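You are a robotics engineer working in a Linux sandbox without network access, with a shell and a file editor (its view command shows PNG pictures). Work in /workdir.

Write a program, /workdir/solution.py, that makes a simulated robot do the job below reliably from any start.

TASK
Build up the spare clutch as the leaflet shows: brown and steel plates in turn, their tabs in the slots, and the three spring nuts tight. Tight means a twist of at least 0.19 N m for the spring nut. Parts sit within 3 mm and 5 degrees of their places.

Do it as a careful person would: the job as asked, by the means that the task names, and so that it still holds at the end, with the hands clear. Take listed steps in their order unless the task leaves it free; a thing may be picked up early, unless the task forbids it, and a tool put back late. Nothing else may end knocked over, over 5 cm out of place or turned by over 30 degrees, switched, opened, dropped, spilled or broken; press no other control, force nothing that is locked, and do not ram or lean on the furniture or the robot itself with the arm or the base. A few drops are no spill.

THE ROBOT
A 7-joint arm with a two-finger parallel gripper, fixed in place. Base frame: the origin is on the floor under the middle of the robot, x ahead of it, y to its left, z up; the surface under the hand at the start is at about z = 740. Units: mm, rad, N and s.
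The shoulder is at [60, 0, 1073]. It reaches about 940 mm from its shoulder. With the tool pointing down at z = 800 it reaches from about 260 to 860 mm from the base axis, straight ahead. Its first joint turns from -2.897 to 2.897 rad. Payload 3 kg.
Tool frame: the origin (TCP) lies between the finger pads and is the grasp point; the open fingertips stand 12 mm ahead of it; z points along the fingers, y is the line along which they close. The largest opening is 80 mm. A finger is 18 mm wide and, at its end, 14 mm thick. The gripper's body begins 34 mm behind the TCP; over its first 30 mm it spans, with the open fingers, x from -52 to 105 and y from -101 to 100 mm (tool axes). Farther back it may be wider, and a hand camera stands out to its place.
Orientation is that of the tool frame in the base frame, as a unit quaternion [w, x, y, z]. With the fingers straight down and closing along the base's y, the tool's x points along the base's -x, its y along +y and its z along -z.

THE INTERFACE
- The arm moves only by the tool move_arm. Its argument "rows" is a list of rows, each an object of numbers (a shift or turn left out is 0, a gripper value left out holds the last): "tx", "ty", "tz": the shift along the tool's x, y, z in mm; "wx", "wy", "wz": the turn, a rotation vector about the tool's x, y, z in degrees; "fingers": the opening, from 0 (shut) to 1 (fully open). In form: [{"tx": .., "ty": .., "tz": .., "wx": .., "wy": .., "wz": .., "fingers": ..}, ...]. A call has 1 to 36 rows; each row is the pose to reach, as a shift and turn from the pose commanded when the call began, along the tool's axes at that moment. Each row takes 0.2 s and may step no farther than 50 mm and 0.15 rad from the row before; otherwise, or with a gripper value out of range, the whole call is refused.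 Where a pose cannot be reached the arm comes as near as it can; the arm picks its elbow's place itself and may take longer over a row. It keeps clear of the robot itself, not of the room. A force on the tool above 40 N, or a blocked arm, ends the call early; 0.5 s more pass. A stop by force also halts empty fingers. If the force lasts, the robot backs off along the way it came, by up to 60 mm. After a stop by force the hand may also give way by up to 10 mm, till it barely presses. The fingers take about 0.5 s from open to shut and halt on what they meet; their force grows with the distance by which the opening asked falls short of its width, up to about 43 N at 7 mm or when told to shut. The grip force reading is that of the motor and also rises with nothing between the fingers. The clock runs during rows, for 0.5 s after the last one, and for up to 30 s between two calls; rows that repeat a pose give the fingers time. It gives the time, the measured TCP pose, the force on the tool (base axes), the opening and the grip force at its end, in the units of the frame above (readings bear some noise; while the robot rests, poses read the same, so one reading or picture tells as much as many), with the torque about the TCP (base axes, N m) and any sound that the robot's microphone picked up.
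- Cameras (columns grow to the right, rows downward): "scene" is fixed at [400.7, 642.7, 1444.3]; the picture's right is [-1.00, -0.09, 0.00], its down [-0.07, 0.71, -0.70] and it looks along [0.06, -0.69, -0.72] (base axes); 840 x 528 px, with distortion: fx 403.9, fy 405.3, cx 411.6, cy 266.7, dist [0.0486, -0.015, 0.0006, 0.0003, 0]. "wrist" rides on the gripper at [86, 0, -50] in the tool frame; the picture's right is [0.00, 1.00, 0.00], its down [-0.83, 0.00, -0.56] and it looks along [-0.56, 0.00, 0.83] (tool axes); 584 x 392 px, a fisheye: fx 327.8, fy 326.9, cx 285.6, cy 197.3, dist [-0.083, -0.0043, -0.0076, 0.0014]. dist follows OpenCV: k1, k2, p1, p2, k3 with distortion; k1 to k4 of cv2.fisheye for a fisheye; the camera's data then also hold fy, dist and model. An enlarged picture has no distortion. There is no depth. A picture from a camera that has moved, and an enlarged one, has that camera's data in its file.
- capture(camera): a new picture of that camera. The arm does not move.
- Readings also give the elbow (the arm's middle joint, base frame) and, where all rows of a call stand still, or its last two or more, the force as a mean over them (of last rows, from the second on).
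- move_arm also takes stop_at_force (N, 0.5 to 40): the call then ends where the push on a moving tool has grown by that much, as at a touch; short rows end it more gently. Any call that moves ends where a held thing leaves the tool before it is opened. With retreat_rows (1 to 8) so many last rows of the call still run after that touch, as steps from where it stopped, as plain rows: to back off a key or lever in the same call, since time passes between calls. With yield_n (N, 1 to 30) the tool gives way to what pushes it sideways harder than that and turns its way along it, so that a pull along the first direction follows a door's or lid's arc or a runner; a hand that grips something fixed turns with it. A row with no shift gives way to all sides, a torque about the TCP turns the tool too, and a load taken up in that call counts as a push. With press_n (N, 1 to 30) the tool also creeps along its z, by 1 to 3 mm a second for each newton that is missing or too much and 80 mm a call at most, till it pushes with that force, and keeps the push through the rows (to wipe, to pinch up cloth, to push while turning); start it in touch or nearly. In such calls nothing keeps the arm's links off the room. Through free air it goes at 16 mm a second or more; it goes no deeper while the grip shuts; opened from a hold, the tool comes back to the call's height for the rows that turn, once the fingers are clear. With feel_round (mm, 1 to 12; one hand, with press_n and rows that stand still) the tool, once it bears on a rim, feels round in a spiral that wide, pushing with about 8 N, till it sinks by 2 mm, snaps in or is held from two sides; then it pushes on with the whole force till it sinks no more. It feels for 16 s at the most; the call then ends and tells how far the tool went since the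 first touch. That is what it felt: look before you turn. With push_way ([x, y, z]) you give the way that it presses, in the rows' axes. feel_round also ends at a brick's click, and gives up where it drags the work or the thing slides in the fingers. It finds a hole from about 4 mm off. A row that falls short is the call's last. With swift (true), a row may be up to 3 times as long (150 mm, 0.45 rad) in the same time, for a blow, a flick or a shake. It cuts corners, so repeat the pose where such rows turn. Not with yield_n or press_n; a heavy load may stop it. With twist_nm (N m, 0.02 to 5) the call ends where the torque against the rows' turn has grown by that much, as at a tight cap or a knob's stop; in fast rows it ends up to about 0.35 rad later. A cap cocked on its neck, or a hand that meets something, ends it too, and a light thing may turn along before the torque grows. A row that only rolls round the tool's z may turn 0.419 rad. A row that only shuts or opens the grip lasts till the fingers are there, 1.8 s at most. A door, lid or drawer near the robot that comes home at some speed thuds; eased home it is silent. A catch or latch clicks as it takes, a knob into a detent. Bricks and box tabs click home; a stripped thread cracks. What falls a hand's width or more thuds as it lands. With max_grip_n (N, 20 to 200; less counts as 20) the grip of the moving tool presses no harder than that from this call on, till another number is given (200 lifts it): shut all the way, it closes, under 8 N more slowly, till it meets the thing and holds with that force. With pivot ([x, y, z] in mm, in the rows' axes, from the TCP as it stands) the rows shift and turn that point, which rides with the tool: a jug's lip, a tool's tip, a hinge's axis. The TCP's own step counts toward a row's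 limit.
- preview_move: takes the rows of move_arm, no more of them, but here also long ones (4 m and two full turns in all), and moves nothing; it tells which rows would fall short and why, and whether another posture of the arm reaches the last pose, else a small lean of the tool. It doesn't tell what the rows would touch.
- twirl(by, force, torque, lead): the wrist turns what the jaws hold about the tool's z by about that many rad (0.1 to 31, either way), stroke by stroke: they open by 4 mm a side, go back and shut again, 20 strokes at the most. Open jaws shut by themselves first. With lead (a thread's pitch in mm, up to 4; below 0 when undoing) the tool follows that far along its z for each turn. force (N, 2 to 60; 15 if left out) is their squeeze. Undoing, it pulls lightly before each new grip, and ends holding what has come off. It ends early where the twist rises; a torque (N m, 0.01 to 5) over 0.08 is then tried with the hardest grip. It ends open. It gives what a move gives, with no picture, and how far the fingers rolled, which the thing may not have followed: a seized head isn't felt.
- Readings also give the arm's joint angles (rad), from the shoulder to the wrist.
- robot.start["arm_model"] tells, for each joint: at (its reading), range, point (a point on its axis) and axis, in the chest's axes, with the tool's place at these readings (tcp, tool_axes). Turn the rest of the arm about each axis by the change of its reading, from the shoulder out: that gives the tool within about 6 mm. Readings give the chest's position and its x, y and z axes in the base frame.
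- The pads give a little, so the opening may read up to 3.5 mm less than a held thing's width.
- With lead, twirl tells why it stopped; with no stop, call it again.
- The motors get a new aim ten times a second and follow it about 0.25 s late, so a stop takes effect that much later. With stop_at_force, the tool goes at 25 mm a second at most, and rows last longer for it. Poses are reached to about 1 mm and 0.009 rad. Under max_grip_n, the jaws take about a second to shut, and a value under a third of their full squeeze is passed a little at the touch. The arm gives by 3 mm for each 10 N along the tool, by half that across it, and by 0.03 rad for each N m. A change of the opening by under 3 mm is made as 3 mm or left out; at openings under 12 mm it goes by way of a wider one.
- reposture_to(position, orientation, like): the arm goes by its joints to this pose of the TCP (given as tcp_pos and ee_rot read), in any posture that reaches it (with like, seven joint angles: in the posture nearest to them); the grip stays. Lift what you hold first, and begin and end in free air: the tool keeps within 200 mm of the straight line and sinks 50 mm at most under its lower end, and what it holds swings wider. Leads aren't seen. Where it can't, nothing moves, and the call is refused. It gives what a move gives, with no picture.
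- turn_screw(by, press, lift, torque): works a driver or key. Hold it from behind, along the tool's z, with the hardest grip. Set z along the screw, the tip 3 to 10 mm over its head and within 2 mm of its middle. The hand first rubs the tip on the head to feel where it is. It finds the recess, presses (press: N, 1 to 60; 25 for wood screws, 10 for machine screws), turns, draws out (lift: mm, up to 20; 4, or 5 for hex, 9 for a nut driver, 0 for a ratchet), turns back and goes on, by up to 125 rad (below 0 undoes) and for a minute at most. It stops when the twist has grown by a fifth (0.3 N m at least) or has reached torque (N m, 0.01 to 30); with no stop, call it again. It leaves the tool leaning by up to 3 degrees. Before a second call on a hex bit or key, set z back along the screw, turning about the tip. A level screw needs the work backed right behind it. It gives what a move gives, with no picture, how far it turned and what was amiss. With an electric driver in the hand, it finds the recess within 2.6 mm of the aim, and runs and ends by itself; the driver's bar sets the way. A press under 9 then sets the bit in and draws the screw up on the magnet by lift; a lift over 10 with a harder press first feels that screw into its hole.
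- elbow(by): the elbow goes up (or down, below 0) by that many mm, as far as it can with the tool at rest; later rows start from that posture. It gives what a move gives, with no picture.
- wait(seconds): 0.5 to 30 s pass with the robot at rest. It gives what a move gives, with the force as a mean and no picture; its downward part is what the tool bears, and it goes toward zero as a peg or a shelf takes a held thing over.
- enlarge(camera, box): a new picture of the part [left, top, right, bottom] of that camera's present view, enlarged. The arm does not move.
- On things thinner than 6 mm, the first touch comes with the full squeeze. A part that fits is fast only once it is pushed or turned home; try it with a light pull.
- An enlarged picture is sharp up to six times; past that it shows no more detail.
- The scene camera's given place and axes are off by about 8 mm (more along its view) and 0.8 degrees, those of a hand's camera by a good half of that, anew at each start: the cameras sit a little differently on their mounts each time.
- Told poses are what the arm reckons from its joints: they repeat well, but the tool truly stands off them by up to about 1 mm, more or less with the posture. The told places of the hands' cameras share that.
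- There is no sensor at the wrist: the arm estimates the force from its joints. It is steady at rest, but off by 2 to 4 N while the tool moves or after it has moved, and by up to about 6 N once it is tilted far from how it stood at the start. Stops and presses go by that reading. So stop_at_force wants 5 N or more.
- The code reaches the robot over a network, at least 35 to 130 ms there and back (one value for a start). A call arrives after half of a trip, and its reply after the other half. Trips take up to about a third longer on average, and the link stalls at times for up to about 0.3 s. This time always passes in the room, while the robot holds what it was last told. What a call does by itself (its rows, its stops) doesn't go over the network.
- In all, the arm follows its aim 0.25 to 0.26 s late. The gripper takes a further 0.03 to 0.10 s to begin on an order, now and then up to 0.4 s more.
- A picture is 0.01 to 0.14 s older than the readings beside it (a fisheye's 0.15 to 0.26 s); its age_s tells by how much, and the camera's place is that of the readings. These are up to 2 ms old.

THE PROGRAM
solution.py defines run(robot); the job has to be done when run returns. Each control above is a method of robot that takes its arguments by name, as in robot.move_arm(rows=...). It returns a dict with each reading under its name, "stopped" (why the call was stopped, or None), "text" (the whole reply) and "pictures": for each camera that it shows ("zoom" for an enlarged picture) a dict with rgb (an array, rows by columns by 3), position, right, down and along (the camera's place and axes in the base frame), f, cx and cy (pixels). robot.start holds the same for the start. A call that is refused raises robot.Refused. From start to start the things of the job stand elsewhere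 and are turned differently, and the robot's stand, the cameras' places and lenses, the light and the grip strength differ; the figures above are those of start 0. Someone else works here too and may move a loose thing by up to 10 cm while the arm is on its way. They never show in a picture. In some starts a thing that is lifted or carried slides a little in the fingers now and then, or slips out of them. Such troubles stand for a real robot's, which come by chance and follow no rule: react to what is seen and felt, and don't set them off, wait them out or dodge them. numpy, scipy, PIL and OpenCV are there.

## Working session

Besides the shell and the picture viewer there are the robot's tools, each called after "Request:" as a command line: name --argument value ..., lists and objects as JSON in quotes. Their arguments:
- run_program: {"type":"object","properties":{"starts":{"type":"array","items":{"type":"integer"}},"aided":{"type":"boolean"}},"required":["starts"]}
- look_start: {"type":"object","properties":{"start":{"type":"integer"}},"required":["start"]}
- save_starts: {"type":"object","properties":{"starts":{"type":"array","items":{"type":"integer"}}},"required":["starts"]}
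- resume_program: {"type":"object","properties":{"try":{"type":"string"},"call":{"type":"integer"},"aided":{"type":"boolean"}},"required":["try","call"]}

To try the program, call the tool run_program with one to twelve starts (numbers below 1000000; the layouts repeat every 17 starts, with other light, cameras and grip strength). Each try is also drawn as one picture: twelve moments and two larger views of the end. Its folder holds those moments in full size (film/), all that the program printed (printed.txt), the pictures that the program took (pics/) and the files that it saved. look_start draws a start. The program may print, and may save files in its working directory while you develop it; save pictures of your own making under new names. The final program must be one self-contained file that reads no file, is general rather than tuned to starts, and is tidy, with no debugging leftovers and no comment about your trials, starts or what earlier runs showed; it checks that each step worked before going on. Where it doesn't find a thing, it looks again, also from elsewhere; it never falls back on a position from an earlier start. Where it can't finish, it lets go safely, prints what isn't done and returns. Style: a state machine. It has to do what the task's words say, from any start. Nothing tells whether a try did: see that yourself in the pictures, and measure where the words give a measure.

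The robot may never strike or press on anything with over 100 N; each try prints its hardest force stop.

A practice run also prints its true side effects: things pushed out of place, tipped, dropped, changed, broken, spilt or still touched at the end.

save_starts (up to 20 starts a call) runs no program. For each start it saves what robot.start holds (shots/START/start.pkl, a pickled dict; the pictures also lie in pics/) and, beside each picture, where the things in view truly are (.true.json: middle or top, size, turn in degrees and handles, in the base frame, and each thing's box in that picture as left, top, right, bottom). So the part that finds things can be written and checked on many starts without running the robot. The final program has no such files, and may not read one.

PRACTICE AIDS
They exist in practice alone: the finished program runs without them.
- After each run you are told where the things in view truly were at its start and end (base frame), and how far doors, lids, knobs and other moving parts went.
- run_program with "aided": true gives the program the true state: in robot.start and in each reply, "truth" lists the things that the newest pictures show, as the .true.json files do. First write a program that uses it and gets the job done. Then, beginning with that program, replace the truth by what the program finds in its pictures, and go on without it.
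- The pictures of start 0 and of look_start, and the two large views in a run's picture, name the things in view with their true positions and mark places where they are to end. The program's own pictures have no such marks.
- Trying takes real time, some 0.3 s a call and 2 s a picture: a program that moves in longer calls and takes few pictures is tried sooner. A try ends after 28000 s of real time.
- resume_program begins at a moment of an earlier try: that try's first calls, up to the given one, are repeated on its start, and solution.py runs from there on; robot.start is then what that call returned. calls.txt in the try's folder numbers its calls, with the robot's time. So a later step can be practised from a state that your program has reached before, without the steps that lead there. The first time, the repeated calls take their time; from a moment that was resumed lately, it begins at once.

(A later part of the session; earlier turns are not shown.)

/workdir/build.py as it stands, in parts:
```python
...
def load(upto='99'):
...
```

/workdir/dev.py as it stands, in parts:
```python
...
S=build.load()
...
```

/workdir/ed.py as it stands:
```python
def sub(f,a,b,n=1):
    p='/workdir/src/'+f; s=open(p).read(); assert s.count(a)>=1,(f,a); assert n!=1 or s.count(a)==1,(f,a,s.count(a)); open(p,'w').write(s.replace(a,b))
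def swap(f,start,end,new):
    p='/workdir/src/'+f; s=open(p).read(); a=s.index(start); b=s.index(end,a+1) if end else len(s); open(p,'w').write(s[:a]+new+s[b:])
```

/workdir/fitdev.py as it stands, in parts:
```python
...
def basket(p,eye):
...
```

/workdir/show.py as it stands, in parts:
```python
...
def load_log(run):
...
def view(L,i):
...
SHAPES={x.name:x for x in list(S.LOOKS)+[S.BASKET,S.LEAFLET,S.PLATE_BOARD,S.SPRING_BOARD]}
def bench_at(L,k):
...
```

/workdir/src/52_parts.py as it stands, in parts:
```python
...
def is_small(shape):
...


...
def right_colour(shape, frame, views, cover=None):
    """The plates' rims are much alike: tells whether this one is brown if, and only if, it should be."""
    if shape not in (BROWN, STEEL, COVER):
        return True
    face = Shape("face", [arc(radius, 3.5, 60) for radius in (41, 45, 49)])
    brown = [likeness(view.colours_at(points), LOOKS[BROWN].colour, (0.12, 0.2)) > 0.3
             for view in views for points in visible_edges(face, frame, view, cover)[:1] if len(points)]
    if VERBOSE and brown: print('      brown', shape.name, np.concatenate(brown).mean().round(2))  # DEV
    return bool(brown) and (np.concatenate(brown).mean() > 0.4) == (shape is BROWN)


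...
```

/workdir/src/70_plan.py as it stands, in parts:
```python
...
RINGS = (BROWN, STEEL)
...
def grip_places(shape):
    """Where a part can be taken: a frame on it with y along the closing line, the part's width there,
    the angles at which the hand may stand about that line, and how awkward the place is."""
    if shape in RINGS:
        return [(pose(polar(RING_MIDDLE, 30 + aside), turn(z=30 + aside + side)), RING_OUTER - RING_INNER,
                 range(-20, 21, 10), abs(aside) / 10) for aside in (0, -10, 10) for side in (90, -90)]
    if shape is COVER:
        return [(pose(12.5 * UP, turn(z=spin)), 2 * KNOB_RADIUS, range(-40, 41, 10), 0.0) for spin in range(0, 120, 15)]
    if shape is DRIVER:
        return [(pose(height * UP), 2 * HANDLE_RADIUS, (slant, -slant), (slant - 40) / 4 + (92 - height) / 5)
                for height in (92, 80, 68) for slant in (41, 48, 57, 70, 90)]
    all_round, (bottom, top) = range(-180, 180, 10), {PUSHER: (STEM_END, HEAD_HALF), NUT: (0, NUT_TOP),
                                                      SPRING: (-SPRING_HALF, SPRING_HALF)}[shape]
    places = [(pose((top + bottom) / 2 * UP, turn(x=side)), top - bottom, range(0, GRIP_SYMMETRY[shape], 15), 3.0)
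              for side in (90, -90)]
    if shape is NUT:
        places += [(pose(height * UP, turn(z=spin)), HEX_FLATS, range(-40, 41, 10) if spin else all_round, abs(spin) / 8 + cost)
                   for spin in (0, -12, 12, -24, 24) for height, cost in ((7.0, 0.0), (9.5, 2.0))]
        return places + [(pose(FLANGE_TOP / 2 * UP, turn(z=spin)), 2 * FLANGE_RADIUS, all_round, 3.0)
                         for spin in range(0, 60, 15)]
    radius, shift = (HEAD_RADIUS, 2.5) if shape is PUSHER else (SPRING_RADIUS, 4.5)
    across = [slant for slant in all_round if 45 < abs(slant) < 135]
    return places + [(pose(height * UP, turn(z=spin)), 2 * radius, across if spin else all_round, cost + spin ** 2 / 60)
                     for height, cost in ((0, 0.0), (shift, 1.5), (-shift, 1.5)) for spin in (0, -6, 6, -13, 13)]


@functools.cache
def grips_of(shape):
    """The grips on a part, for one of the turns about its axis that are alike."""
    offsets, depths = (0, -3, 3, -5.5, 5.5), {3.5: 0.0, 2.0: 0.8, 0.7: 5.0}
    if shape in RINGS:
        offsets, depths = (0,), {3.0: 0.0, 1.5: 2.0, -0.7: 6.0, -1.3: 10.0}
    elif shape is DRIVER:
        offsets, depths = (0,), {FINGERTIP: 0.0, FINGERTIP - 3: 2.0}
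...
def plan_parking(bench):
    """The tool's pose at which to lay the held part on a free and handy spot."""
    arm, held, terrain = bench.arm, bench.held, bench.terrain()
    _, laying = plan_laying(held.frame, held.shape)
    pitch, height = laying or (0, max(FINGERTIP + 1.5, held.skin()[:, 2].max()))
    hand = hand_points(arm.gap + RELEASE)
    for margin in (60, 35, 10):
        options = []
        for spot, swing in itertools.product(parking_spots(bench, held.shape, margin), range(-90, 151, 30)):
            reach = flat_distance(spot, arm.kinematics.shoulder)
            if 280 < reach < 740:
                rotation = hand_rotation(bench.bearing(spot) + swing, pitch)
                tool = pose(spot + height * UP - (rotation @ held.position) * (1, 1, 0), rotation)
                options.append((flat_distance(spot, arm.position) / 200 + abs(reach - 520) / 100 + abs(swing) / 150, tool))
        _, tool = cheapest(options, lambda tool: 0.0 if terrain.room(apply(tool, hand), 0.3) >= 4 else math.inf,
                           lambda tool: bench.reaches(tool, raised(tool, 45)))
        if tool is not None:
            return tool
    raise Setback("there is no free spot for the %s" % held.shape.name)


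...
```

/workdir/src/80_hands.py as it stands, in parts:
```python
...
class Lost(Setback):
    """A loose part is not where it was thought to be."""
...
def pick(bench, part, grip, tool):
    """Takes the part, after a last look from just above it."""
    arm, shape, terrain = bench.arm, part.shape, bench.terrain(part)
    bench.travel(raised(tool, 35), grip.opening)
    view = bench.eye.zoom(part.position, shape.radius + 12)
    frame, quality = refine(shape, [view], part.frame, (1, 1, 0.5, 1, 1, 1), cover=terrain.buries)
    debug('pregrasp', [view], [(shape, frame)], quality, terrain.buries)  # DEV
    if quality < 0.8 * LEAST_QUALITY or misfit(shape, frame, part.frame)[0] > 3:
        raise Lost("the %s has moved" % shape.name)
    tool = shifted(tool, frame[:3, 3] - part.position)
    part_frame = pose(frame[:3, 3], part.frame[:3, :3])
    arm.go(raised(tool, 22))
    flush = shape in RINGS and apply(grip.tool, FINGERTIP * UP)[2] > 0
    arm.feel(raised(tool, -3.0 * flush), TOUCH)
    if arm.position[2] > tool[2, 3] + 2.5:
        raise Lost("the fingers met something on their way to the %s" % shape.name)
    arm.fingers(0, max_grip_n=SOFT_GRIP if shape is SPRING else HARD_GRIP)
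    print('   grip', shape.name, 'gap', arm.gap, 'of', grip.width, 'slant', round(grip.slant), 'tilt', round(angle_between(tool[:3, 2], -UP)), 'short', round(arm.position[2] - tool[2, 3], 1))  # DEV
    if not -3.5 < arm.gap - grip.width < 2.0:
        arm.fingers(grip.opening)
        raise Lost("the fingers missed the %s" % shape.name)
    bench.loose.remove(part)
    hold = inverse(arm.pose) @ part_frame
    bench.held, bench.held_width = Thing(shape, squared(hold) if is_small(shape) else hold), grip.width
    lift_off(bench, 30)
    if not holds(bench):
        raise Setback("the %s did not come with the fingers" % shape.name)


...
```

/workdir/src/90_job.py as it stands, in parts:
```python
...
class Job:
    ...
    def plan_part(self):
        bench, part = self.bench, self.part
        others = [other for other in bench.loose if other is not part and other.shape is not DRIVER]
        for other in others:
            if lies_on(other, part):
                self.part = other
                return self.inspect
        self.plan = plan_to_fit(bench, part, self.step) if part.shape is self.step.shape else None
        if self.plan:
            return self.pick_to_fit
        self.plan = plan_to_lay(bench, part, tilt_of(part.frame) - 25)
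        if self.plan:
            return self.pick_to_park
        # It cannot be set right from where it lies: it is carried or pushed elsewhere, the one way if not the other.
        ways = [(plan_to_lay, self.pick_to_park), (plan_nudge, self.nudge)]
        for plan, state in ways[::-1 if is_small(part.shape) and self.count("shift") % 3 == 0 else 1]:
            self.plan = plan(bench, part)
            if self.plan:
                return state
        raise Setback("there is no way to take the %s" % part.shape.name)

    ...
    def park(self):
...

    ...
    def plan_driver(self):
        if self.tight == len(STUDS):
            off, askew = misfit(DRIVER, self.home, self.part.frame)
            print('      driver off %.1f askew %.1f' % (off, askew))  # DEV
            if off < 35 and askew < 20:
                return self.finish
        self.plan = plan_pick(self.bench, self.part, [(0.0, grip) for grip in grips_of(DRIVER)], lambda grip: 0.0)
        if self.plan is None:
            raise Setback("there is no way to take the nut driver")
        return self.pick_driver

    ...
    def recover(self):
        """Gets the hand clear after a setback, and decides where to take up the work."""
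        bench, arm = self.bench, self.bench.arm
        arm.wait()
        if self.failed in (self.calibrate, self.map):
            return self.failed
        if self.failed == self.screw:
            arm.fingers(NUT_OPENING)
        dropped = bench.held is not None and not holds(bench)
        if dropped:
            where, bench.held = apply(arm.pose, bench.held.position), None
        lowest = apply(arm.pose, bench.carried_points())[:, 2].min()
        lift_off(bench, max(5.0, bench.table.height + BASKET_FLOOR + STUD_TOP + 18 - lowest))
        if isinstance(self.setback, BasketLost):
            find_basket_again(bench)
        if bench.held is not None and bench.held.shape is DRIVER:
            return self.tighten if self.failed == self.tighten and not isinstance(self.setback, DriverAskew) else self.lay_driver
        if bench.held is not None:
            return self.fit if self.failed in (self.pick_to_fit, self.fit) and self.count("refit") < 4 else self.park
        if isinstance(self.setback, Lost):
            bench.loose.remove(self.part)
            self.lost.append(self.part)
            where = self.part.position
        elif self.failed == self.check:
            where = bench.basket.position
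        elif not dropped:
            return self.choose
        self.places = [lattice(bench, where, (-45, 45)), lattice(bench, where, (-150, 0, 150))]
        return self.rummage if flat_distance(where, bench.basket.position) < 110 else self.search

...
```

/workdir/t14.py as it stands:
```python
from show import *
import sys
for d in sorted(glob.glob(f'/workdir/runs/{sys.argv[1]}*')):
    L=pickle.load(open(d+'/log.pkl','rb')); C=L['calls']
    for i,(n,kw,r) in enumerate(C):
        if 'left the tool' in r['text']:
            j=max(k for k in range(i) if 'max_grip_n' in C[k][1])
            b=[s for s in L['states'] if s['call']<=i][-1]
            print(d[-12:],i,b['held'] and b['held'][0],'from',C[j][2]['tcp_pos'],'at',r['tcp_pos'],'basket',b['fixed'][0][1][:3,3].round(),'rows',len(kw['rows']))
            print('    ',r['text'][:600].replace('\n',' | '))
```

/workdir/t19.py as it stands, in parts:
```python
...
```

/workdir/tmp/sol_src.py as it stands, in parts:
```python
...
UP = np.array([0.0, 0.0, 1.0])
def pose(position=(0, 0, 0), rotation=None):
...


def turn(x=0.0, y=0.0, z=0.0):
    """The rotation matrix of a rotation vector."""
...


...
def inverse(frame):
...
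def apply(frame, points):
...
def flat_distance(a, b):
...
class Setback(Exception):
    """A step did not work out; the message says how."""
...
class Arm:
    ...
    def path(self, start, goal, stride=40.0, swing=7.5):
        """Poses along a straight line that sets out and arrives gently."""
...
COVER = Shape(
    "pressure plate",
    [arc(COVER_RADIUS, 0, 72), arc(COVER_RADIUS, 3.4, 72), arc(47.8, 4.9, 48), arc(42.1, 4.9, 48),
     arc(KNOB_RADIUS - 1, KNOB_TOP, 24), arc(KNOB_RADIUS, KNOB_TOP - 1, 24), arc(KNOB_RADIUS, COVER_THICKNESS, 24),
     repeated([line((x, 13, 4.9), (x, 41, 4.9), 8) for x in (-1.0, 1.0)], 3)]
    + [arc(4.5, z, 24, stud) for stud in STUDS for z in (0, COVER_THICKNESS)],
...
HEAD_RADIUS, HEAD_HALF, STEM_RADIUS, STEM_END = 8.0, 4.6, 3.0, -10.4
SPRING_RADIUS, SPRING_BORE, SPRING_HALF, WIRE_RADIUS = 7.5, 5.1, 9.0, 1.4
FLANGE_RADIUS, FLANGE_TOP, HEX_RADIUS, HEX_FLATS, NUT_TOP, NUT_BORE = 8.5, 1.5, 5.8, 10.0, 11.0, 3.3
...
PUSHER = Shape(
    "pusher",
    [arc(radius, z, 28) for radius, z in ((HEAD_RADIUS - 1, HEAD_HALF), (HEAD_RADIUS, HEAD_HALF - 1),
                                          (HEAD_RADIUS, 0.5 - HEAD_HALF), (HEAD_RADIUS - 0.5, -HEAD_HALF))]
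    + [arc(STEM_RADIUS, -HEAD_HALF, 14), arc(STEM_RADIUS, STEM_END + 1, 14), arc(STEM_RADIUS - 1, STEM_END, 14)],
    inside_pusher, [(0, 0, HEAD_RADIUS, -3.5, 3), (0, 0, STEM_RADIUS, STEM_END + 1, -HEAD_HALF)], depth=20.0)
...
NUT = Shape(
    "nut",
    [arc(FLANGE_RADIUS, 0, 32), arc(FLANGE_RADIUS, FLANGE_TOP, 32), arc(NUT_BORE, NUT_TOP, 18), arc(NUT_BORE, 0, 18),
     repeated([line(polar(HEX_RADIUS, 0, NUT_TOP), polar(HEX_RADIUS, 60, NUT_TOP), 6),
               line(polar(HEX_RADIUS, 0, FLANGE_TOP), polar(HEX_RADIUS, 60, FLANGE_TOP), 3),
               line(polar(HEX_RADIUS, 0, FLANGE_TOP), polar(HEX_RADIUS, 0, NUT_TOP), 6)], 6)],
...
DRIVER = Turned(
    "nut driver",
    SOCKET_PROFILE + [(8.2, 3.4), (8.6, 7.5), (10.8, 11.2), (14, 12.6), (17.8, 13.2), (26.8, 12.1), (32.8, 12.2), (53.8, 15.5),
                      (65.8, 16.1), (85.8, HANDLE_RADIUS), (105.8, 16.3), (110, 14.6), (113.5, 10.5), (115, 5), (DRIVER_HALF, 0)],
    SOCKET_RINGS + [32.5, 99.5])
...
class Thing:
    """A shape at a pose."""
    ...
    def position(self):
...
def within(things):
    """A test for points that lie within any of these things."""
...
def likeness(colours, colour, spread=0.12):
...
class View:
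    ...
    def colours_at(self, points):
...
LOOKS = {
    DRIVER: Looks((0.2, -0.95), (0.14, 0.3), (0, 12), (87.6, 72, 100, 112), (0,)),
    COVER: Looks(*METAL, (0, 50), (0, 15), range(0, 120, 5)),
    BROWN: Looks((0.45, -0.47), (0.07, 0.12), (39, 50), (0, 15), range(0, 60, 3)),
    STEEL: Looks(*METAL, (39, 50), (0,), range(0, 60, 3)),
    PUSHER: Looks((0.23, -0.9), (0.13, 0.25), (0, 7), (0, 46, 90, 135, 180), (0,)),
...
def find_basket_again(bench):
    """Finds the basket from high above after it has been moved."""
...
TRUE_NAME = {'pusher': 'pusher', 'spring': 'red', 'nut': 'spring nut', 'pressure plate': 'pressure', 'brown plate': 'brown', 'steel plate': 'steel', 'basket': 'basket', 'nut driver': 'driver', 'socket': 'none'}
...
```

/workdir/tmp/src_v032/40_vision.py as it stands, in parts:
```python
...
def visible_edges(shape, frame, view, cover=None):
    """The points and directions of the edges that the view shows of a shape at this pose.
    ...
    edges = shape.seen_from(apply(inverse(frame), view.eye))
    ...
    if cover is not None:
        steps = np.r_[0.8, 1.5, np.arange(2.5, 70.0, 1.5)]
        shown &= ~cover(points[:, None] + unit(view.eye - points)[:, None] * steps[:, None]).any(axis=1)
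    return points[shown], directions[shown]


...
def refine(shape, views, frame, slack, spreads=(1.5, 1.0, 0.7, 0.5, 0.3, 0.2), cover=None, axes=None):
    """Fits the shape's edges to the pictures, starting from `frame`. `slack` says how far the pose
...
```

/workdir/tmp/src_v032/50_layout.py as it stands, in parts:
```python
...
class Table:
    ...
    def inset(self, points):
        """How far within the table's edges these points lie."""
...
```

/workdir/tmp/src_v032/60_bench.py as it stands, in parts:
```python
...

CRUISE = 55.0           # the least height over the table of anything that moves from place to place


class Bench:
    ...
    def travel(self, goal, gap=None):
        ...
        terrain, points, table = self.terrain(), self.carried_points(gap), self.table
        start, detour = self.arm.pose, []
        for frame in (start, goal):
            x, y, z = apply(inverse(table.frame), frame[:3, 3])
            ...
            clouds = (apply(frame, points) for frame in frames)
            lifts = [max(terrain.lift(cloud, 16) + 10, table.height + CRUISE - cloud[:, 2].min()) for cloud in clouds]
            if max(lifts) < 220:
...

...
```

```bash
cd /workdir; python3 - <<'EOF'
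from ed import *
swap('70_plan.py','    if shape is NUT:\n        places +=','@functools.cache\ndef grips_of','''    across = [slant for slant in all_round if 45 < abs(slant) < 135]
    if shape is NUT:
        places += [(pose(height * UP, turn(z=spin)), HEX_FLATS, range(-40, 41, 10) if spin else all_round, abs(spin) / 8 + cost)
                   for spin in (0, -12, 12, -24, 24) for height, cost in ((7.0, 0.0), (9.5, 2.0))]
        return places + [(pose(FLANGE_TOP / 2 * UP, turn(z=spin)), 2 * FLANGE_RADIUS, across if spin % 15 else all_round, 3.0)
                         for spin in range(0, 60, 5)]
    radius, shift = (HEAD_RADIUS, 2.5) if shape is PUSHER else (SPRING_RADIUS, 4.5)
    return places + [(pose(height * UP, turn(z=spin)), 2 * radius, across if spin else all_round, cost)
                     for height, cost in ((0, 0.0), (shift, 1.5), (-shift, 1.5)) for spin in (0, 5, 10)]


''')
EOF
diff <(sed -n '/^def grip_places/,/^def grips_of/p' tmp/src_v032/70_plan.py) <(sed -n '/^def grip_places/,/^def grips_of/p' src/70_plan.py); ls tmp | grep src_v; for d in tmp/src_v*; do grep -H "spin \*\* 2" $d/*.py | cut -c1-220; done; time python3 t19.py 021_start25 021_start26 021_start30 021_start32 | awk 'NR%2==1'
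```

```text
8a9,11
>     if shape is DRIVER:
>         return [(pose(height * UP), 2 * HANDLE_RADIUS, (slant, -slant), (slant - 40) / 4 + (92 - height) / 5)
>                 for height in (92, 80, 68) for slant in (41, 48, 57, 70, 90)]
12a16
>     across = [slant for slant in all_round if 45 < abs(slant) < 135]
16,17c20,21
<         return places + [(pose(FLANGE_TOP / 2 * UP, turn(z=spin)), 2 * FLANGE_RADIUS, all_round, 3.0)
<                          for spin in range(0, 60, 15)]
---
>         return places + [(pose(FLANGE_TOP / 2 * UP, turn(z=spin)), 2 * FLANGE_RADIUS, across if spin % 15 else all_round, 3.0)
>                          for spin in range(0, 60, 5)]
19,21c23,24
<     across = [slant for slant in all_round if 45 < abs(slant) < 135]
<     return places + [(pose(height * UP, turn(z=spin)), 2 * radius, across if spin else all_round, cost + spin ** 2 / 60)
<                      for height, cost in ((0, 0.0), (shift, 1.5), (-shift, 1.5)) for spin in (0, -6, 6, -13, 13)]
---
>     return places + [(pose(height * UP, turn(z=spin)), 2 * radius, across if spin else all_round, cost)
>                      for height, cost in ((0, 0.0), (shift, 1.5), (-shift, 1.5)) for spin in (0, 5, 10)]
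src_v020
src_v021
src_v032
tmp/src_v021/70_plan.py:    return places + [(pose(height * UP, turn(z=spin)), 2 * radius, across if spin else all_round, cost + spin ** 2 / 60)
tmp/src_v032/70_plan.py:    return places + [(pose(height * UP, turn(z=spin)), 2 * radius, across if spin else all_round, cost + spin ** 2 / 60)
021_start25 71 tilt 105 w 17.0 slant 70 pitch 36 hold [-2.3 -0.  10.3] lay pitch -31 tilt 39 drop 3.5
021_start25 77 tilt 105 w 17.0 slant 70 pitch 35 hold [-2.3  0.  10.3] lay pitch -31 tilt 39 drop 3.5
021_start25 83 tilt 105 w 17.0 slant 70 pitch 35 hold [-2.3 -0.  10.3] lay pitch -31 tilt 39 drop 3.5
021_start26 80 tilt 106 w 17.0 slant 70 pitch 36 hold [-2.3  0.  10.3] lay pitch -31 tilt 39 drop 3.5
021_start26 86 tilt 106 w 17.0 slant 70 pitch 36 hold [-2.3  0.  10.3] lay pitch -31 tilt 39 drop 3.5
021_start30 63 none 104
021_start30 69 tilt 104 w 17.0 slant 70 pitch 34 hold [-2.3  0.   8.8] lay pitch -31 tilt 39 drop 4.7
021_start30 75 tilt 106 w 17.0 slant 70 pitch 36 hold [-2.3  0.  10.3] lay pitch -31 tilt 39 drop 3.5
021_start32 67 tilt 104 w 17.0 slant 70 pitch 34 hold [-2.3  0.   8.8] lay pitch -31 tilt 39 drop 4.8
021_start32 73 tilt 104 w 17.0 slant 70 pitch 34 hold [-2.3 -0.  10.3] lay pitch -31 tilt 39 drop 3.5
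real	1m30.818s
user	1m34.563s
sys	0m0.443s
```

```bash
cd /workdir; grep -n "" runs/021_start33/printed.txt | sed -n '/step 6/,$p' | cut -c1-190 | head -60
```

```text
122:[34] inspect step 6 call 166 t 371 cpu 54
123:    #44 inspect pressure plate v64 q 0.54 [837.  279.7 755.8] tilt 7.6 yaw 104.1 err [-0.1  0.7  0.6] tilt 7 yaw 44.0
124:[35] pick_to_fit step 6 call 170 t 382 cpu 64
125:    #45 pregrasp pressure plate v65 q 0.77 [837.1 279.6 754.9] tilt 7.7 yaw 103.8 err [ 0.   0.6 -0.3] tilt 7 yaw 44.0
126:Setback: the fingers met something on their way to the pressure plate.
127:[36] recover step 6 call 174 t 402 cpu 64
128:[37] search step 6 call 176 t 406 cpu 64
129:   stock [('nut driver', [705.0, 69.0, 765.0], 0), ('spring', [765.0, 368.0, 756.0], 4), ('spring', [763.0, 144.0, 758.0], 2), ('spring', [851.0, 78.0, 758.0], 5), ('nut', [663.0, 267.0,
130:[38] search step 6 call 187 t 440 cpu 66
131:[40] inspect step 6 call 187 t 440 cpu 66
132:    #46 inspect pressure plate v71 q 0.58 [837.2 279.5 755.7] tilt 7.6 yaw 104.1 err [-0.9  0.5  0.5] tilt 7 yaw 44.0
133:[41] pick_to_fit step 6 call 191 t 454 cpu 76
134:    #47 pregrasp pressure plate v72 q 0.77 [837.3 279.5 755.1] tilt 7.7 yaw 103.9 err [-0.8  0.5 -0.1] tilt 7 yaw 44.0
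135:   grip pressure plate gap 21.8 of 23.0 slant 30 tilt 22 short 2.4
136:[42] fit step 6 call 197 t 477 cpu 77
137:      to seat: off 258.04 askew 96.79 drop 0.0 entry 35.5
138:    #48 held pressure plate v73 q 0.76 [608.2 387.4 834.5] tilt 0.9 yaw 9.9 err [ 0.2  0.4 -0.6] tilt 1 yaw -50.0
139:      moved in hand [ 0.06 -0.4   1.46] [ 1.3  0.8 -1.5] gap 21.7
140:    #49 basket basket v73 q 0.47 [608.3 389.  783.8] tilt 0.0 yaw 128.0 err [ 0.3  1.  -0.2] tilt 0 yaw -52.0
141:Setback: the basket is not where it was.
142:[43] recover step 6 call 199 t 483 cpu 77
143:Setback: the basket is not to be seen.
144:[44] recover step 6 call 204 t 492 cpu 78
145:Setback: the basket is not to be seen.
146:[45] recover step 6 call 209 t 498 cpu 78
147:Setback: the basket is not to be seen.
148:[46] recover step 6 call 214 t 505 cpu 78
149:Setback: the basket is not to be seen.
150:[47] recover step 6 call 219 t 512 cpu 78
151:Setback: the basket is not to be seen.
152:[48] recover step 6 call 224 t 518 cpu 79
153:Setback: the basket is not to be seen.
154:[49] recover step 6 call 229 t 525 cpu 79
155:Setback: the basket is not to be seen.
156:[50] give_up step 6 call 234 t 531 cpu 79
157:Not done: 0 of 3 nuts are tight; still to be fitted: pressure plate, spring, spring, spring, nut, nut, nut.
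158:    #50 held pressure plate v81 q 0.73 [374.4 457.  786.1] tilt 0.3 yaw 32.0 err [-0.6 -0.  -1. ] tilt 0 yaw -28.0
159:      moved in hand [ 0.36 -0.01  0.74] [ 2.4  0.4 -3.9] gap 21.8
```

```bash
cd /workdir; cut -c1-190 runs/021_start18/printed.txt | grep -v stock | head -60; python3 t14.py 021 | tail -30
```

```text
[0] calibrate step 0 call 0 t 0 cpu 1
calib [ 89.41  -2.84 -49.23] [0.3  0.13 0.07] [494.01 490.14 783.88] 132.85775183975935 [0.23 0.18 0.23 0.28]
[1] map step 0 call 12 t 24 cpu 5
map [338.87 592.09] [189.08 600.96 748.77] 0.7547437779261412 [645.27 214.82 748.95] 0.7558860108374712 [626.72 503.04 740.24] 0.7855833789273731
[2] survey step 0 call 18 t 35 cpu 8
[4] inspect step 0 call 45 t 97 cpu 27
    #0 inspect pusher v24 q 0.52 [798.8 299.  748.1] tilt 88.9 yaw -69.3 err [0.2 0.1 0.3] tilt 90 yaw -71.0
[5] pick_to_park step 0 call 49 t 127 cpu 37
    #1 pregrasp pusher v25 q 0.77 [798.4 298.8 747.5] tilt 89.8 yaw -71.0 err [-0.2 -0.2 -0.3] tilt 90 yaw -71.0
   grip pusher gap 14.8 of 16.0 slant 120 tilt 31 short -0.1
[6] park step 0 call 56 t 155 cpu 37
    #2 held pusher v26 q 0.85 [341.3 408.5 776.9] tilt 73.6 yaw -122.0 err [ 0.1 -0.1 -0.6] tilt 74 yaw -166.0
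      moved in hand [-0.96  0.15  0.63] [ 0.1 -0.9 -0.2] gap 14.8
[7] inspect step 0 call 62 t 172 cpu 37
    #3 inspect pusher v28 q 0.67 [341.7 408.7 747.8] tilt 90.2 yaw -34.5 err [ 0.2 -0.  -0.5] tilt 90 yaw 146.0
[8] pick_to_park step 0 call 66 t 180 cpu 41
    #4 pregrasp pusher v29 q 0.79 [342.1 408.8 747.8] tilt 90.3 yaw -34.4 err [ 0.6  0.1 -0.5] tilt 90 yaw 146.0
   grip pusher gap 14.8 of 16.0 slant 70 tilt 20 short 0.1
[9] park step 0 call 72 t 198 cpu 42
    #5 held pusher v30 q 0.87 [342.4 409.6 777.7] tilt 42.6 yaw -11.3 err [ 0.3 -0.  -2.5] tilt 50 yaw 116.0
      moved in hand [-1.24  0.24  1.01] [-0.1  7.1 -0.3] gap 14.8
[10] inspect step 0 call 78 t 210 cpu 42
    #6 inspect pusher v32 q 0.81 [341.2 409.9 748.7] tilt 46.8 yaw -12.7 err [0.3 0.3 0.7] tilt 47 yaw 116.0
[11] pick_to_fit step 0 call 82 t 218 cpu 47
    #7 pregrasp pusher v33 q 0.86 [341.4 410.2 748.4] tilt 47.1 yaw -12.9 err [0.5 0.6 0.3] tilt 47 yaw 116.0
   grip pusher gap 14.4 of 16.0 slant 30 tilt 17 short 0.4
[12] fit step 0 call 88 t 237 cpu 47
      to seat: off 174.29 askew 112.85 drop 0.0 entry 7.5
   !! 89 move_arm stopped in row 7: the held thing left the tool; the commanded pose is now the measured one
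Setback: the arm stopped on its way: stopped in row 7: the held thing left the tool; the commanded pose is now the measured one.
[13] recover step 0 call 89 t 238 cpu 47
   !! 91 move_arm heard: thud, thud
[14] search step 0 call 91 t 242 cpu 47
[15] search step 0 call 99 t 254 cpu 48
[16] search step 0 call 117 t 286 cpu 48
[18] widen_search step 0 call 117 t 286 cpu 48
[19] survey step 0 call 117 t 286 cpu 48
[21] widen_search step 0 call 144 t 345 cpu 65
[22] rummage step 0 call 144 t 345 cpu 65
    #8 rummage pusher v62 q 0.34 [477.7 505.  825.5] tilt 48.4 yaw -9.6 err [-181.6  656.1  816.9] tilt 180 yaw -144.0
[23] search step 0 call 151 t 382 cpu 74
[24] search step 0 call 164 t 421 cpu 74
[25] search step 0 call 176 t 443 cpu 76
[27] inspect step 0 call 176 t 443 cpu 76
    #9 inspect pusher v76 q 0.47 [548.  293.  754.7] tilt 141.0 yaw -94.3 err [-108.4  447.1  749.6] tilt 180 yaw -144.0
    #10 inspect pusher v78 q 0.47 [554.  298.7 750.4] tilt 143.2 yaw -179.5 err [-105.4  451.2  745.7] tilt 180 yaw -144.0
    #11 inspect pusher v80 q 0.48 [556.  296.1 754.2] tilt 146.4 yaw -179.4 err [-103.3  448.7  749.6] tilt 180 yaw -144.0
Setback: there is no way to take the pusher.
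[28] recover step 0 call 189 t 480 cpu 95
[30] inspect step 0 call 191 t 501 cpu 95
    #12 inspect pusher v82 q 0.59 [555.  296.9 751.4] tilt 154.7 yaw -179.3 err [-104.   449.6  746.9] tilt 180 yaw -144.0
Setback: there is no way to take the pusher.
[31] recover step 0 call 195 t 510 cpu 116
[33] inspect step 0 call 197 t 533 cpu 116
    #13 inspect pusher v84 q 0.46 [556.5 298.  754.7] tilt 138.8 yaw -133.8 err [-102.9  450.3  749.9] tilt 180 yaw -144.0
Setback: there is no way to take the pusher.
[34] recover step 0 call 201 t 542 cpu 134
[36] inspect step 0 call 203 t 564 cpu 134
    #14 inspect pusher v86 q 0.45 [556.4 298.4 754.9] tilt 140.3 yaw -134.0 err [-102.9  450.6  750.2] tilt 180 yaw -144.0
[37] nudge step 0 call 207 t 573 cpu 152
/021_start18 88 pusher from [340.9, 412.3, 760.2] at [363.7, 424.2, 815.6] basket [494. 490. 784.] rows 27
     time: 238.5 | tcp_pos: [363.7, 424.2, 815.6] | ee_rot: [0.15, -0.586, 0.796, -0.025] | force: [1.3, -0.3, 0.6] | torque: [0.05, 0.15, 0.07] | finger_gap: 0.0 | grasp_force: 24.2 | joint angles: [1.047, 0.384, -0.169, 2.417, -0.759, 0.093, 0.377] | elbow: [169.0, 161.1, 1336.2] | joints allow a turn about the tool's z of: [3.142, -4.363] | chest position: [0.1, -0.0, 1073.0] | chest axes: [[1.0, 0.0, 0.0], [0.0, 1.0, 0.0], [0.0, 0.0, 1.0]] | stopped in row 7: the held thing left the tool; the commanded pose is now the measured one
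/021_start22 103 pusher from [605.8, -10.4, 756.5] at [299.7, 340.4, 802.0] basket [407. 477. 784.] rows 25
     time: 266.5 | tcp_pos: [299.7, 340.4, 802.0] | ee_rot: [-0.004, -0.463, 0.887, -0.003] | force: [1.0, 0.0, -0.6] | torque: [0.1, 0.01, 0.05] | finger_gap: 0.0 | grasp_force: 18.6 | joint angles: [1.37, 0.257, -0.347, 2.642, 0.312, 0.279, -0.229] | elbow: [118.1, 147.0, 1358.9] | joints allow a turn about the tool's z of: [2.793, -4.363] | chest position: [0.0, 0.0, 1072.9] | chest axes: [[1.0, 0.0, 0.0], [0.0, 1.0, -0.0002], [0.0, 0.0002, 1.0]] | stopped in row 21: the held thing left the tool; the commanded pose is now the measured one
/021_start22 307 spring from [755.8, 213.1, 757.4] at [550.8, 390.0, 840.8] basket [407. 476. 784.] rows 24
     time: 666.7 | tcp_pos: [550.8, 390.0, 840.8] | ee_rot: [0.001, -0.225, 0.974, -0.002] | force: [0.4, -1.4, -0.5] | torque: [0.27, 0.09, -0.07] | finger_gap: 0.0 | grasp_force: 1.7 | joint angles: [1.306, 0.695, -0.677, 1.89, 0.602, 0.771, -0.159] | elbow: [175.9, 229.0, 1275.0] | joints allow a turn about the tool's z of: [2.443, -4.363] | chest position: [0.1, -0.1, 1072.9] | chest axes: [[1.0, 0.0, -0.0001], [0.0, 1.0, 0.0], [0.0001, 0.0, 1.0]] | stopped in row 14: the held thing left the tool; the commanded pose is now the measured one
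/021_start22 344 spring from [610.4, -7.1, 757.0] at [517.8, 232.6, 828.3] basket [407. 476. 784.] rows 27
     time: 759.1 | tcp_pos: [517.8, 232.6, 828.3] | ee_rot: [0.082, -0.27, 0.959, 0.025] | force: [0.9, -0.7, 1.1] | torque: [0.15, 0.13, 0.02] | finger_gap: 0.0 | grasp_force: 1.0 | joint angles: [1.351, 0.482, -0.77, 2.377, 0.965, 0.38, -0.78] | elbow: [160.2, 182.0, 1324.9] | joints allow a turn about the tool's z of: [2.967, -4.363] | chest position: [0.0, -0.1, 1072.9] | chest axes: [[1.0, 0.0, 0.0], [0.0, 1.0, 0.0], [0.0, 0.0, 1.0]] | stopped in row 13: the held thing left the tool; the commanded pose is now the measured one
/021_start28 154 steel plate from [537.5, 313.5, 765.4] at [553.2, 210.6, 808.0] basket [583. -44. 784.] rows 22
     time: 359.6 | tcp_pos: [553.2, 210.6, 808.0] | ee_rot: [0.001, -0.659, 0.752, 0.004] | force: [-0.7, 1.3, 0.5] | torque: [-0.16, 0.09, -0.03] | finger_gap: 0.0 | grasp_force: 17.5 | joint angles: [0.442, 0.433, -0.035, 2.26, 0.056, 0.45, -1.079] | elbow: [249.0, 86.0, 1324.9] | joints allow a turn about the tool's z of: [3.84, -3.316] | chest position: [0.0, 0.1, 1073.1] | chest axes: [[1.0, 0.0001, 0.0], [-0.0001, 1.0, 0.0], [0.0, 0.0, 1.0]] | stopped in row 7: the held thing left the tool; the commanded pose is now the measured one
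/021_start28 321 spring from [438.9, -321.4, 755.4] at [437.9, -330.8, 811.7] basket [583. -44. 784.] rows 24
     time: 701.7 | tcp_pos: [437.9, -330.8, 811.7] | ee_rot: [0.226, -0.002, 0.974, -0.015] | force: [1.0, 3.0, 0.3] | torque: [-0.44, 0.33, -0.18] | finger_gap: 0.0 | grasp_force: 7.3 | joint angles: [-0.051, 0.442, -0.611, 2.382, 1.658, 0.463, -2.135] | elbow: [253.0, -57.0, 1330.1] | joints allow a turn about the tool's z of: [4.189, -1.396] | chest position: [0.0, -0.0, 1073.1] | chest axes: [[1.0, 0.0, 0.0], [0.0, 1.0, 0.0], [0.0, 0.0, 1.0]] | stopped in row 4: the held thing left the tool; the commanded pose is now the measured one
```

```bash
cd /workdir; cat > tmp/t21.py <<'EOF'
import sys; sys.path.insert(0,'/workdir')
from show import *
import collections
res=collections.defaultdict(list)
for d in sorted(glob.glob('runs/02[01]_*'))+sorted(glob.glob('runs/01[5-9]_*')):
    try: L=pickle.load(open(d+'/log.pkl','rb'))
    except Exception: continue
    for k,(tag,nums,name,frame,q,pts) in enumerate(L['fits']):
        if name not in('pusher','nut','spring') or tag not in('inspect','check','rummage') or q<0.4: continue
        sh=SHAPES[name]; truth=L['views'][nums[-1]]['truth']
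        if not truth: continue
        c=[t for t in truth if S.TRUE_NAME[name] in t['name'] and 'board' not in t['name']]
        err=min([np.linalg.norm(np.array(t['centre'])-S.apply(frame,sum(sh.bounds)/2)) for t in c],default=99)
        sh_=[]
        for i,P in zip(nums,pts):
            v=view(L,i)
            if len(P)<5: continue
            m=P.mean(0); Q=m+0.75*(P-m); lk=S.LOOKS[sh]
            sh_.append(S.likeness(v.colours_at(Q),lk.colour,1.5*np.array(lk.spread)))
        res[name,tag,err<4].append((round(float(np.concatenate(sh_).mean()),2),round(q,2),d[5:],k))
for k in sorted(res):
    r=sorted(res[k]); print(k,len(r),r[:4] if k[2] else r[-8:], np.median([x[0] for x in r]), 'minq',min(x[1] for x in r))
EOF
python3 tmp/t21.py
```

```text
Traceback (most recent call last):
  File "/workdir/tmp/t21.py", line 8, in <module>
    for k,(tag,nums,name,frame,q,pts) in enumerate(L['fits']):
                                                   ~^^^^^^^^
TypeError: tuple indices must be integers or slices, not str
```

```bash
cd /workdir; python3 show.py 021_start33 3 620 49 45 47 v74 v75
```

```text
(no output)
```

View /workdir/tmp/m.png

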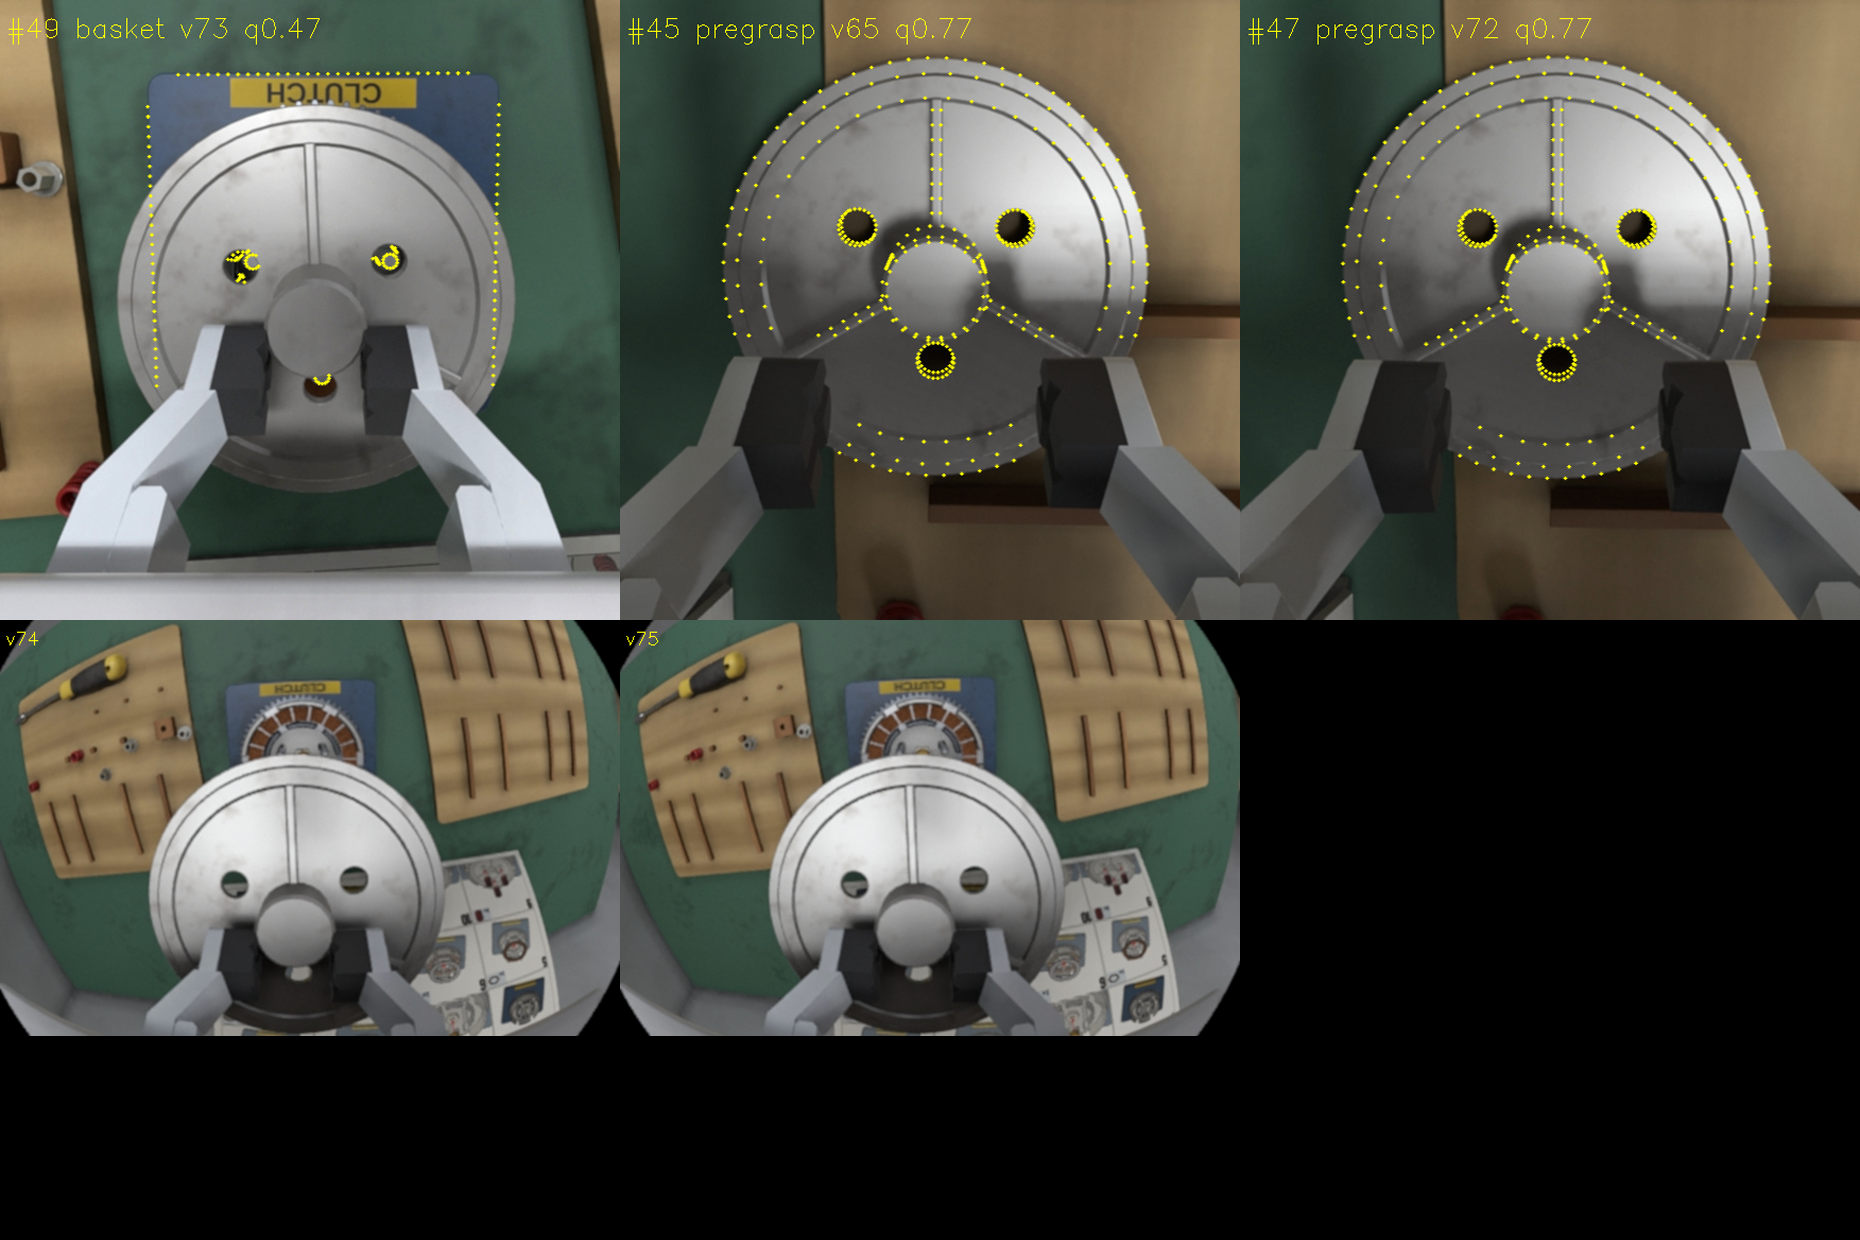

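```bash
cd /workdir; sed -i "s/    except Exception: continue/    except Exception: continue\n    if not isinstance(L,dict) or 'fits' not in L: continue/" tmp/t21.py; python3 tmp/t21.py; python3 - <<'EOF'
from show import *
L=load_log('021_start33')
for c in (171,173,174,195,196,197):
    n,kw,r=L['calls'][c-1]; print(c,n,len(kw.get('rows',[])),kw.get('rows',[{}])[-1],r.get('tcp_pos'),r.get('force'),r.get('joint angles'),r.get('stopped'))
EOF
```

```text
('nut', 'check', np.True_) 34 [(0.93, 0.7, '021_start22', 93), (0.94, 0.62, '020_start20', 105), (0.94, 0.66, '020_start17', 104), (0.94, 0.71, '020_start20', 86)] 0.96 minq 0.59
('nut', 'inspect', np.True_) 92 [(0.64, 0.65, '021_start30', 81), (0.7, 0.67, '021_start22', 117), (0.72, 0.71, '021_start31', 72), (0.72, 0.76, '021_start27', 110)] 0.82 minq 0.58
('pusher', 'check', np.False_) 1 [(0.77, 0.59, '020_start22', 39)] 0.77 minq 0.59
('pusher', 'check', np.True_) 17 [(0.91, 0.84, '020_start29', 29), (0.92, 0.78, '021_start32', 8), (0.92, 0.84, '020_start21', 8), (0.92, 0.9, '020_start19', 8)] 0.95 minq 0.77
('pusher', 'inspect', np.False_) 7 [(0.25, 0.59, '021_start18', 12), (0.33, 0.47, '021_start18', 9), (0.37, 0.48, '021_start18', 11), (0.39, 0.46, '021_start18', 13), (0.4, 0.45, '021_start18', 14), (0.4, 0.47, '021_start18', 10), (0.67, 0.59, '020_start22', 33)] 0.39 minq 0.45
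('pusher', 'inspect', np.True_) 48 [(0.44, 0.7, '020_start22', 0), (0.47, 0.43, '021_start22', 5), (0.52, 0.55, '020_start18', 0), (0.53, 0.67, '021_start22', 2)] 0.725 minq 0.43
('spring', 'check', np.True_) 48 [(0.78, 0.91, '021_start26', 74), (0.82, 0.91, '021_start25', 83), (0.83, 0.87, '021_start31', 71), (0.83, 0.88, '020_start21', 60)] 0.87 minq 0.86
('spring', 'inspect', np.True_) 63 [(0.84, 0.6, '021_start28', 79), (0.85, 0.73, '020_start19', 67), (0.85, 0.76, '021_start22', 75), (0.85, 0.77, '021_start30', 57)] 0.9 minq 0.6
171 move_arm 18 {'tx': 8.362, 'ty': -3.816, 'tz': 75.64, 'wx': -13.292, 'wy': 18.125, 'wz': 64.385, 'fingers': 0.4625} [831.5, 285.1, 811.5] [-1.1, 0.8, 4.8] [0.461, 1.262, -0.094, 0.763, -0.323, 1.011, -1.751] None
173 move_arm 5 {'tx': -5.119, 'ty': -0.072, 'tz': 12.871, 'wx': 0.198, 'wy': 0.343, 'wz': 0.272} [832.0, 285.2, 797.9] [-1.6, 0.1, 3.9] [0.463, 1.29, -0.099, 0.749, -0.326, 0.991, -1.731] None
174 move_arm 14 {'tx': -8.702, 'ty': 0.522, 'tz': 20.477, 'wx': -0.017, 'wy': -0.159, 'wz': -0.336} [832.1, 285.0, 778.2] [-2.0, -0.1, 6.8] [0.459, 1.351, -0.098, 0.689, -0.326, 0.99, -1.738] None
195 move_arm 13 {'tx': -8.759, 'ty': 0.341, 'tz': 20.037, 'wx': 0.146, 'wy': 0.159, 'wz': 0.204} [831.7, 285.5, 778.2] [0.0, -0.1, 7.3] [0.496, 1.356, -0.183, 0.689, -0.236, 0.986, -1.749] None
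196 move_arm 3 {'fingers': 0.0} [831.8, 285.6, 778.2] [-1.5, -0.9, 7.8] [0.496, 1.358, -0.183, 0.686, -0.237, 0.988, -1.749] None
197 move_arm 6 {'tx': 11.658, 'ty': -0.234, 'tz': -27.641, 'wx': 0.0, 'wy': -0.0, 'wz': 0.0} [831.4, 285.2, 805.7] [-0.9, 0.8, 1.2] [0.501, 1.271, -0.182, 0.775, -0.243, 0.984, -1.754] None
```

```bash
cd /workdir; python3 - <<'EOF'
from ed import *
sub('40_vision.py','''        steps = np.r_[0.8, 1.5, np.arange(2.5, 70.0, 1.5)]
''','''        steps = np.r_[0.8, 1.5, np.arange(2.5, min(125.0, 0.7 * math.dist(view.eye, frame[:3, 3])), 1.5)]
''')
sub('80_hands.py','if arm.position[2] > tool[2, 3] + 2.5:\n        raise Lost','if arm.position[2] > tool[2, 3] + (4.5 if shape in (COVER, DRIVER) else 2.5):\n        raise Lost')
sub('52_parts.py','''    """The plates' rims are much alike: tells whether this one is brown if, and only if, it should be."""
    if shape not in''','''    """Tells whether a pusher is of brass, and as the plates' rims are much alike, whether a plate is brown
    if, and only if, it should be."""
    if shape is PUSHER:
        looks, middle = LOOKS[PUSHER], frame[:3, 3]
        brass = [likeness(view.colours_at(0.25 * middle + 0.75 * points), looks.colour, 1.5 * np.array(looks.spread))
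                 for view in views for points in visible_edges(shape, frame, view, cover)[:1] if len(points)]
        return bool(brass) and np.concatenate(brass).mean() > 0.35
    if shape not in''')
sub('90_job.py','raise Setback("there is no way to take the %s" % part.shape.name)','raise Lost("there is no way to take the %s" % part.shape.name)')
sub('90_job.py','raise Setback("there is no way to take the nut driver")','raise Lost("there is no way to take the nut driver")')
sub('90_job.py','''        if isinstance(self.setback, BasketLost):
            find_basket_again(bench)
''','''        if isinstance(self.setback, BasketLost):
            if bench.held is not None and bench.held.shape in RINGS + (COVER,):
                park(bench)
            find_basket_again(bench)
''')
sub('60_bench.py','''CRUISE = 55.0           # the least height over the table of anything that moves from place to place
''','''CRUISE = 55.0           # the least height over the table of anything that moves from place to place
LOW_CRUISE = 33.0       # the same with a small part in the hand, which would bounce and roll if it fell far
''')
sub('60_bench.py','''        start, detour = self.arm.pose, []
''','''        cruise = LOW_CRUISE if self.held is not None and is_small(self.held.shape) else CRUISE
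        start, detour = self.arm.pose, []
''')
sub('60_bench.py','table.height + CRUISE - cloud','table.height + cruise - cloud')
sub('70_plan.py','''                options.append((flat_distance(spot, arm.position) / 200 + abs(reach - 520) / 100 + abs(swing) / 150, tool))
''','''                edge = max(0.0, 170 - bench.table.inset(spot))
                options.append((flat_distance(spot, arm.position) / 200 + abs(reach - 520) / 100 + abs(swing) / 150 + edge / 50, tool))
''')
EOF
cat > tmp/t22.py <<'EOF'
import sys; sys.path.insert(0,'/workdir')
from show import *
import math
# basket sightings with the cover held: share of visible edges and change of pose
for d in sorted(glob.glob('runs/021_*')):
    L=pickle.load(open(d+'/log.pkl','rb'))
    for k,st in enumerate(L['states']):
        if st['state']=='fit' and st['held'][0]=='pressure plate':
            b,_=bench_at(L,k); f=[x for x in L['fits'] if x[0]=='held' and x[1][0]>=st['views']][0]; v=view(L,f[1][0])
            b.held=S.Thing(S.COVER,S.inverse(v.tool)@f[3]); old=b.basket.frame
            cover=S.within(b.fitted+[S.Thing(S.COVER,f[3])])
            n=len(S.visible_edges(S.BASKET,old,v,cover)[0]); fr,q=S.refine(S.BASKET,[v],old,(2,2,1,.1,.1,1),(.7,.5,.3,.2),cover)
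            tr=[t for t in (L['views'][v.number]['truth'] or []) if 'basket' in t['name']]
            print(d[5:],n,round(q,2),(fr-old)[:3,3].round(2),'cover fit - true',(f[3][:2,3]-[t for t in L['views'][v.number]['truth'] if 'pressure' in t['name']][0]['centre'][:2]).round(1) if tr else '', 'old - true',(old[:2,3]-tr[0]['centre'][:2]).round(1) if tr else '')
EOF
python3 tmp/t22.py; sed -n '/^class Table/,/^def /p' src/50_layout.py
```

```text
021_start22 309 0.71 [ 0.21  0.24 -0.18] cover fit - true [0.3 1.2] old - true [-0.3  0.3]
021_start24 232 0.77 [-0.18 -0.03  0.04] cover fit - true [0.6 0.1] old - true [0.1 0. ]
021_start25 328 0.75 [-0.22  0.08 -0.04] cover fit - true [-0.2  0.7] old - true [0.6 0.7]
021_start26 221 0.73 [-0.16 -0.17  0.12] cover fit - true [ 0.7 -0.7] old - true [0.4 0. ]
021_start27 248 0.78 [-0.16  0.22  0.13] cover fit - true [0.3 0.2] old - true [ 0.4 -0.2]
021_start28 227 0.71 [-0.04  0.49 -0.13] cover fit - true [0.1 0.1] old - true [ 0.1 -0.8]
021_start30 252 0.73 [ 0.23 -0.17 -0.1 ] cover fit - true [0.6 0.5] old - true [-0.   0.5]
021_start31 296 0.72 [ 0.47  0.1  -0.39] cover fit - true [1.  0.4] old - true [0.4 0.3]
021_start32 204 0.72 [-0.13 -0.3  -0.09] cover fit - true [-0. -0.] old - true [0.  0.3]
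021_start33 125 0.54 [-0.04  0.14  0.16] cover fit - true [0.2 0.4] old - true [0.4 0.8]
class Table:
    """The table top's frame (x pointing away from the robot) and its half depth and half length."""

    def __init__(self, frame, half):
        self.frame, self.half, self.height = frame, half, frame[2, 3]

    def inset(self, points):
        """How far within the table's edges these points lie."""
        return (self.half - np.abs(apply(inverse(self.frame), points)[..., :2])).min(axis=-1)


def disc(radius):
```

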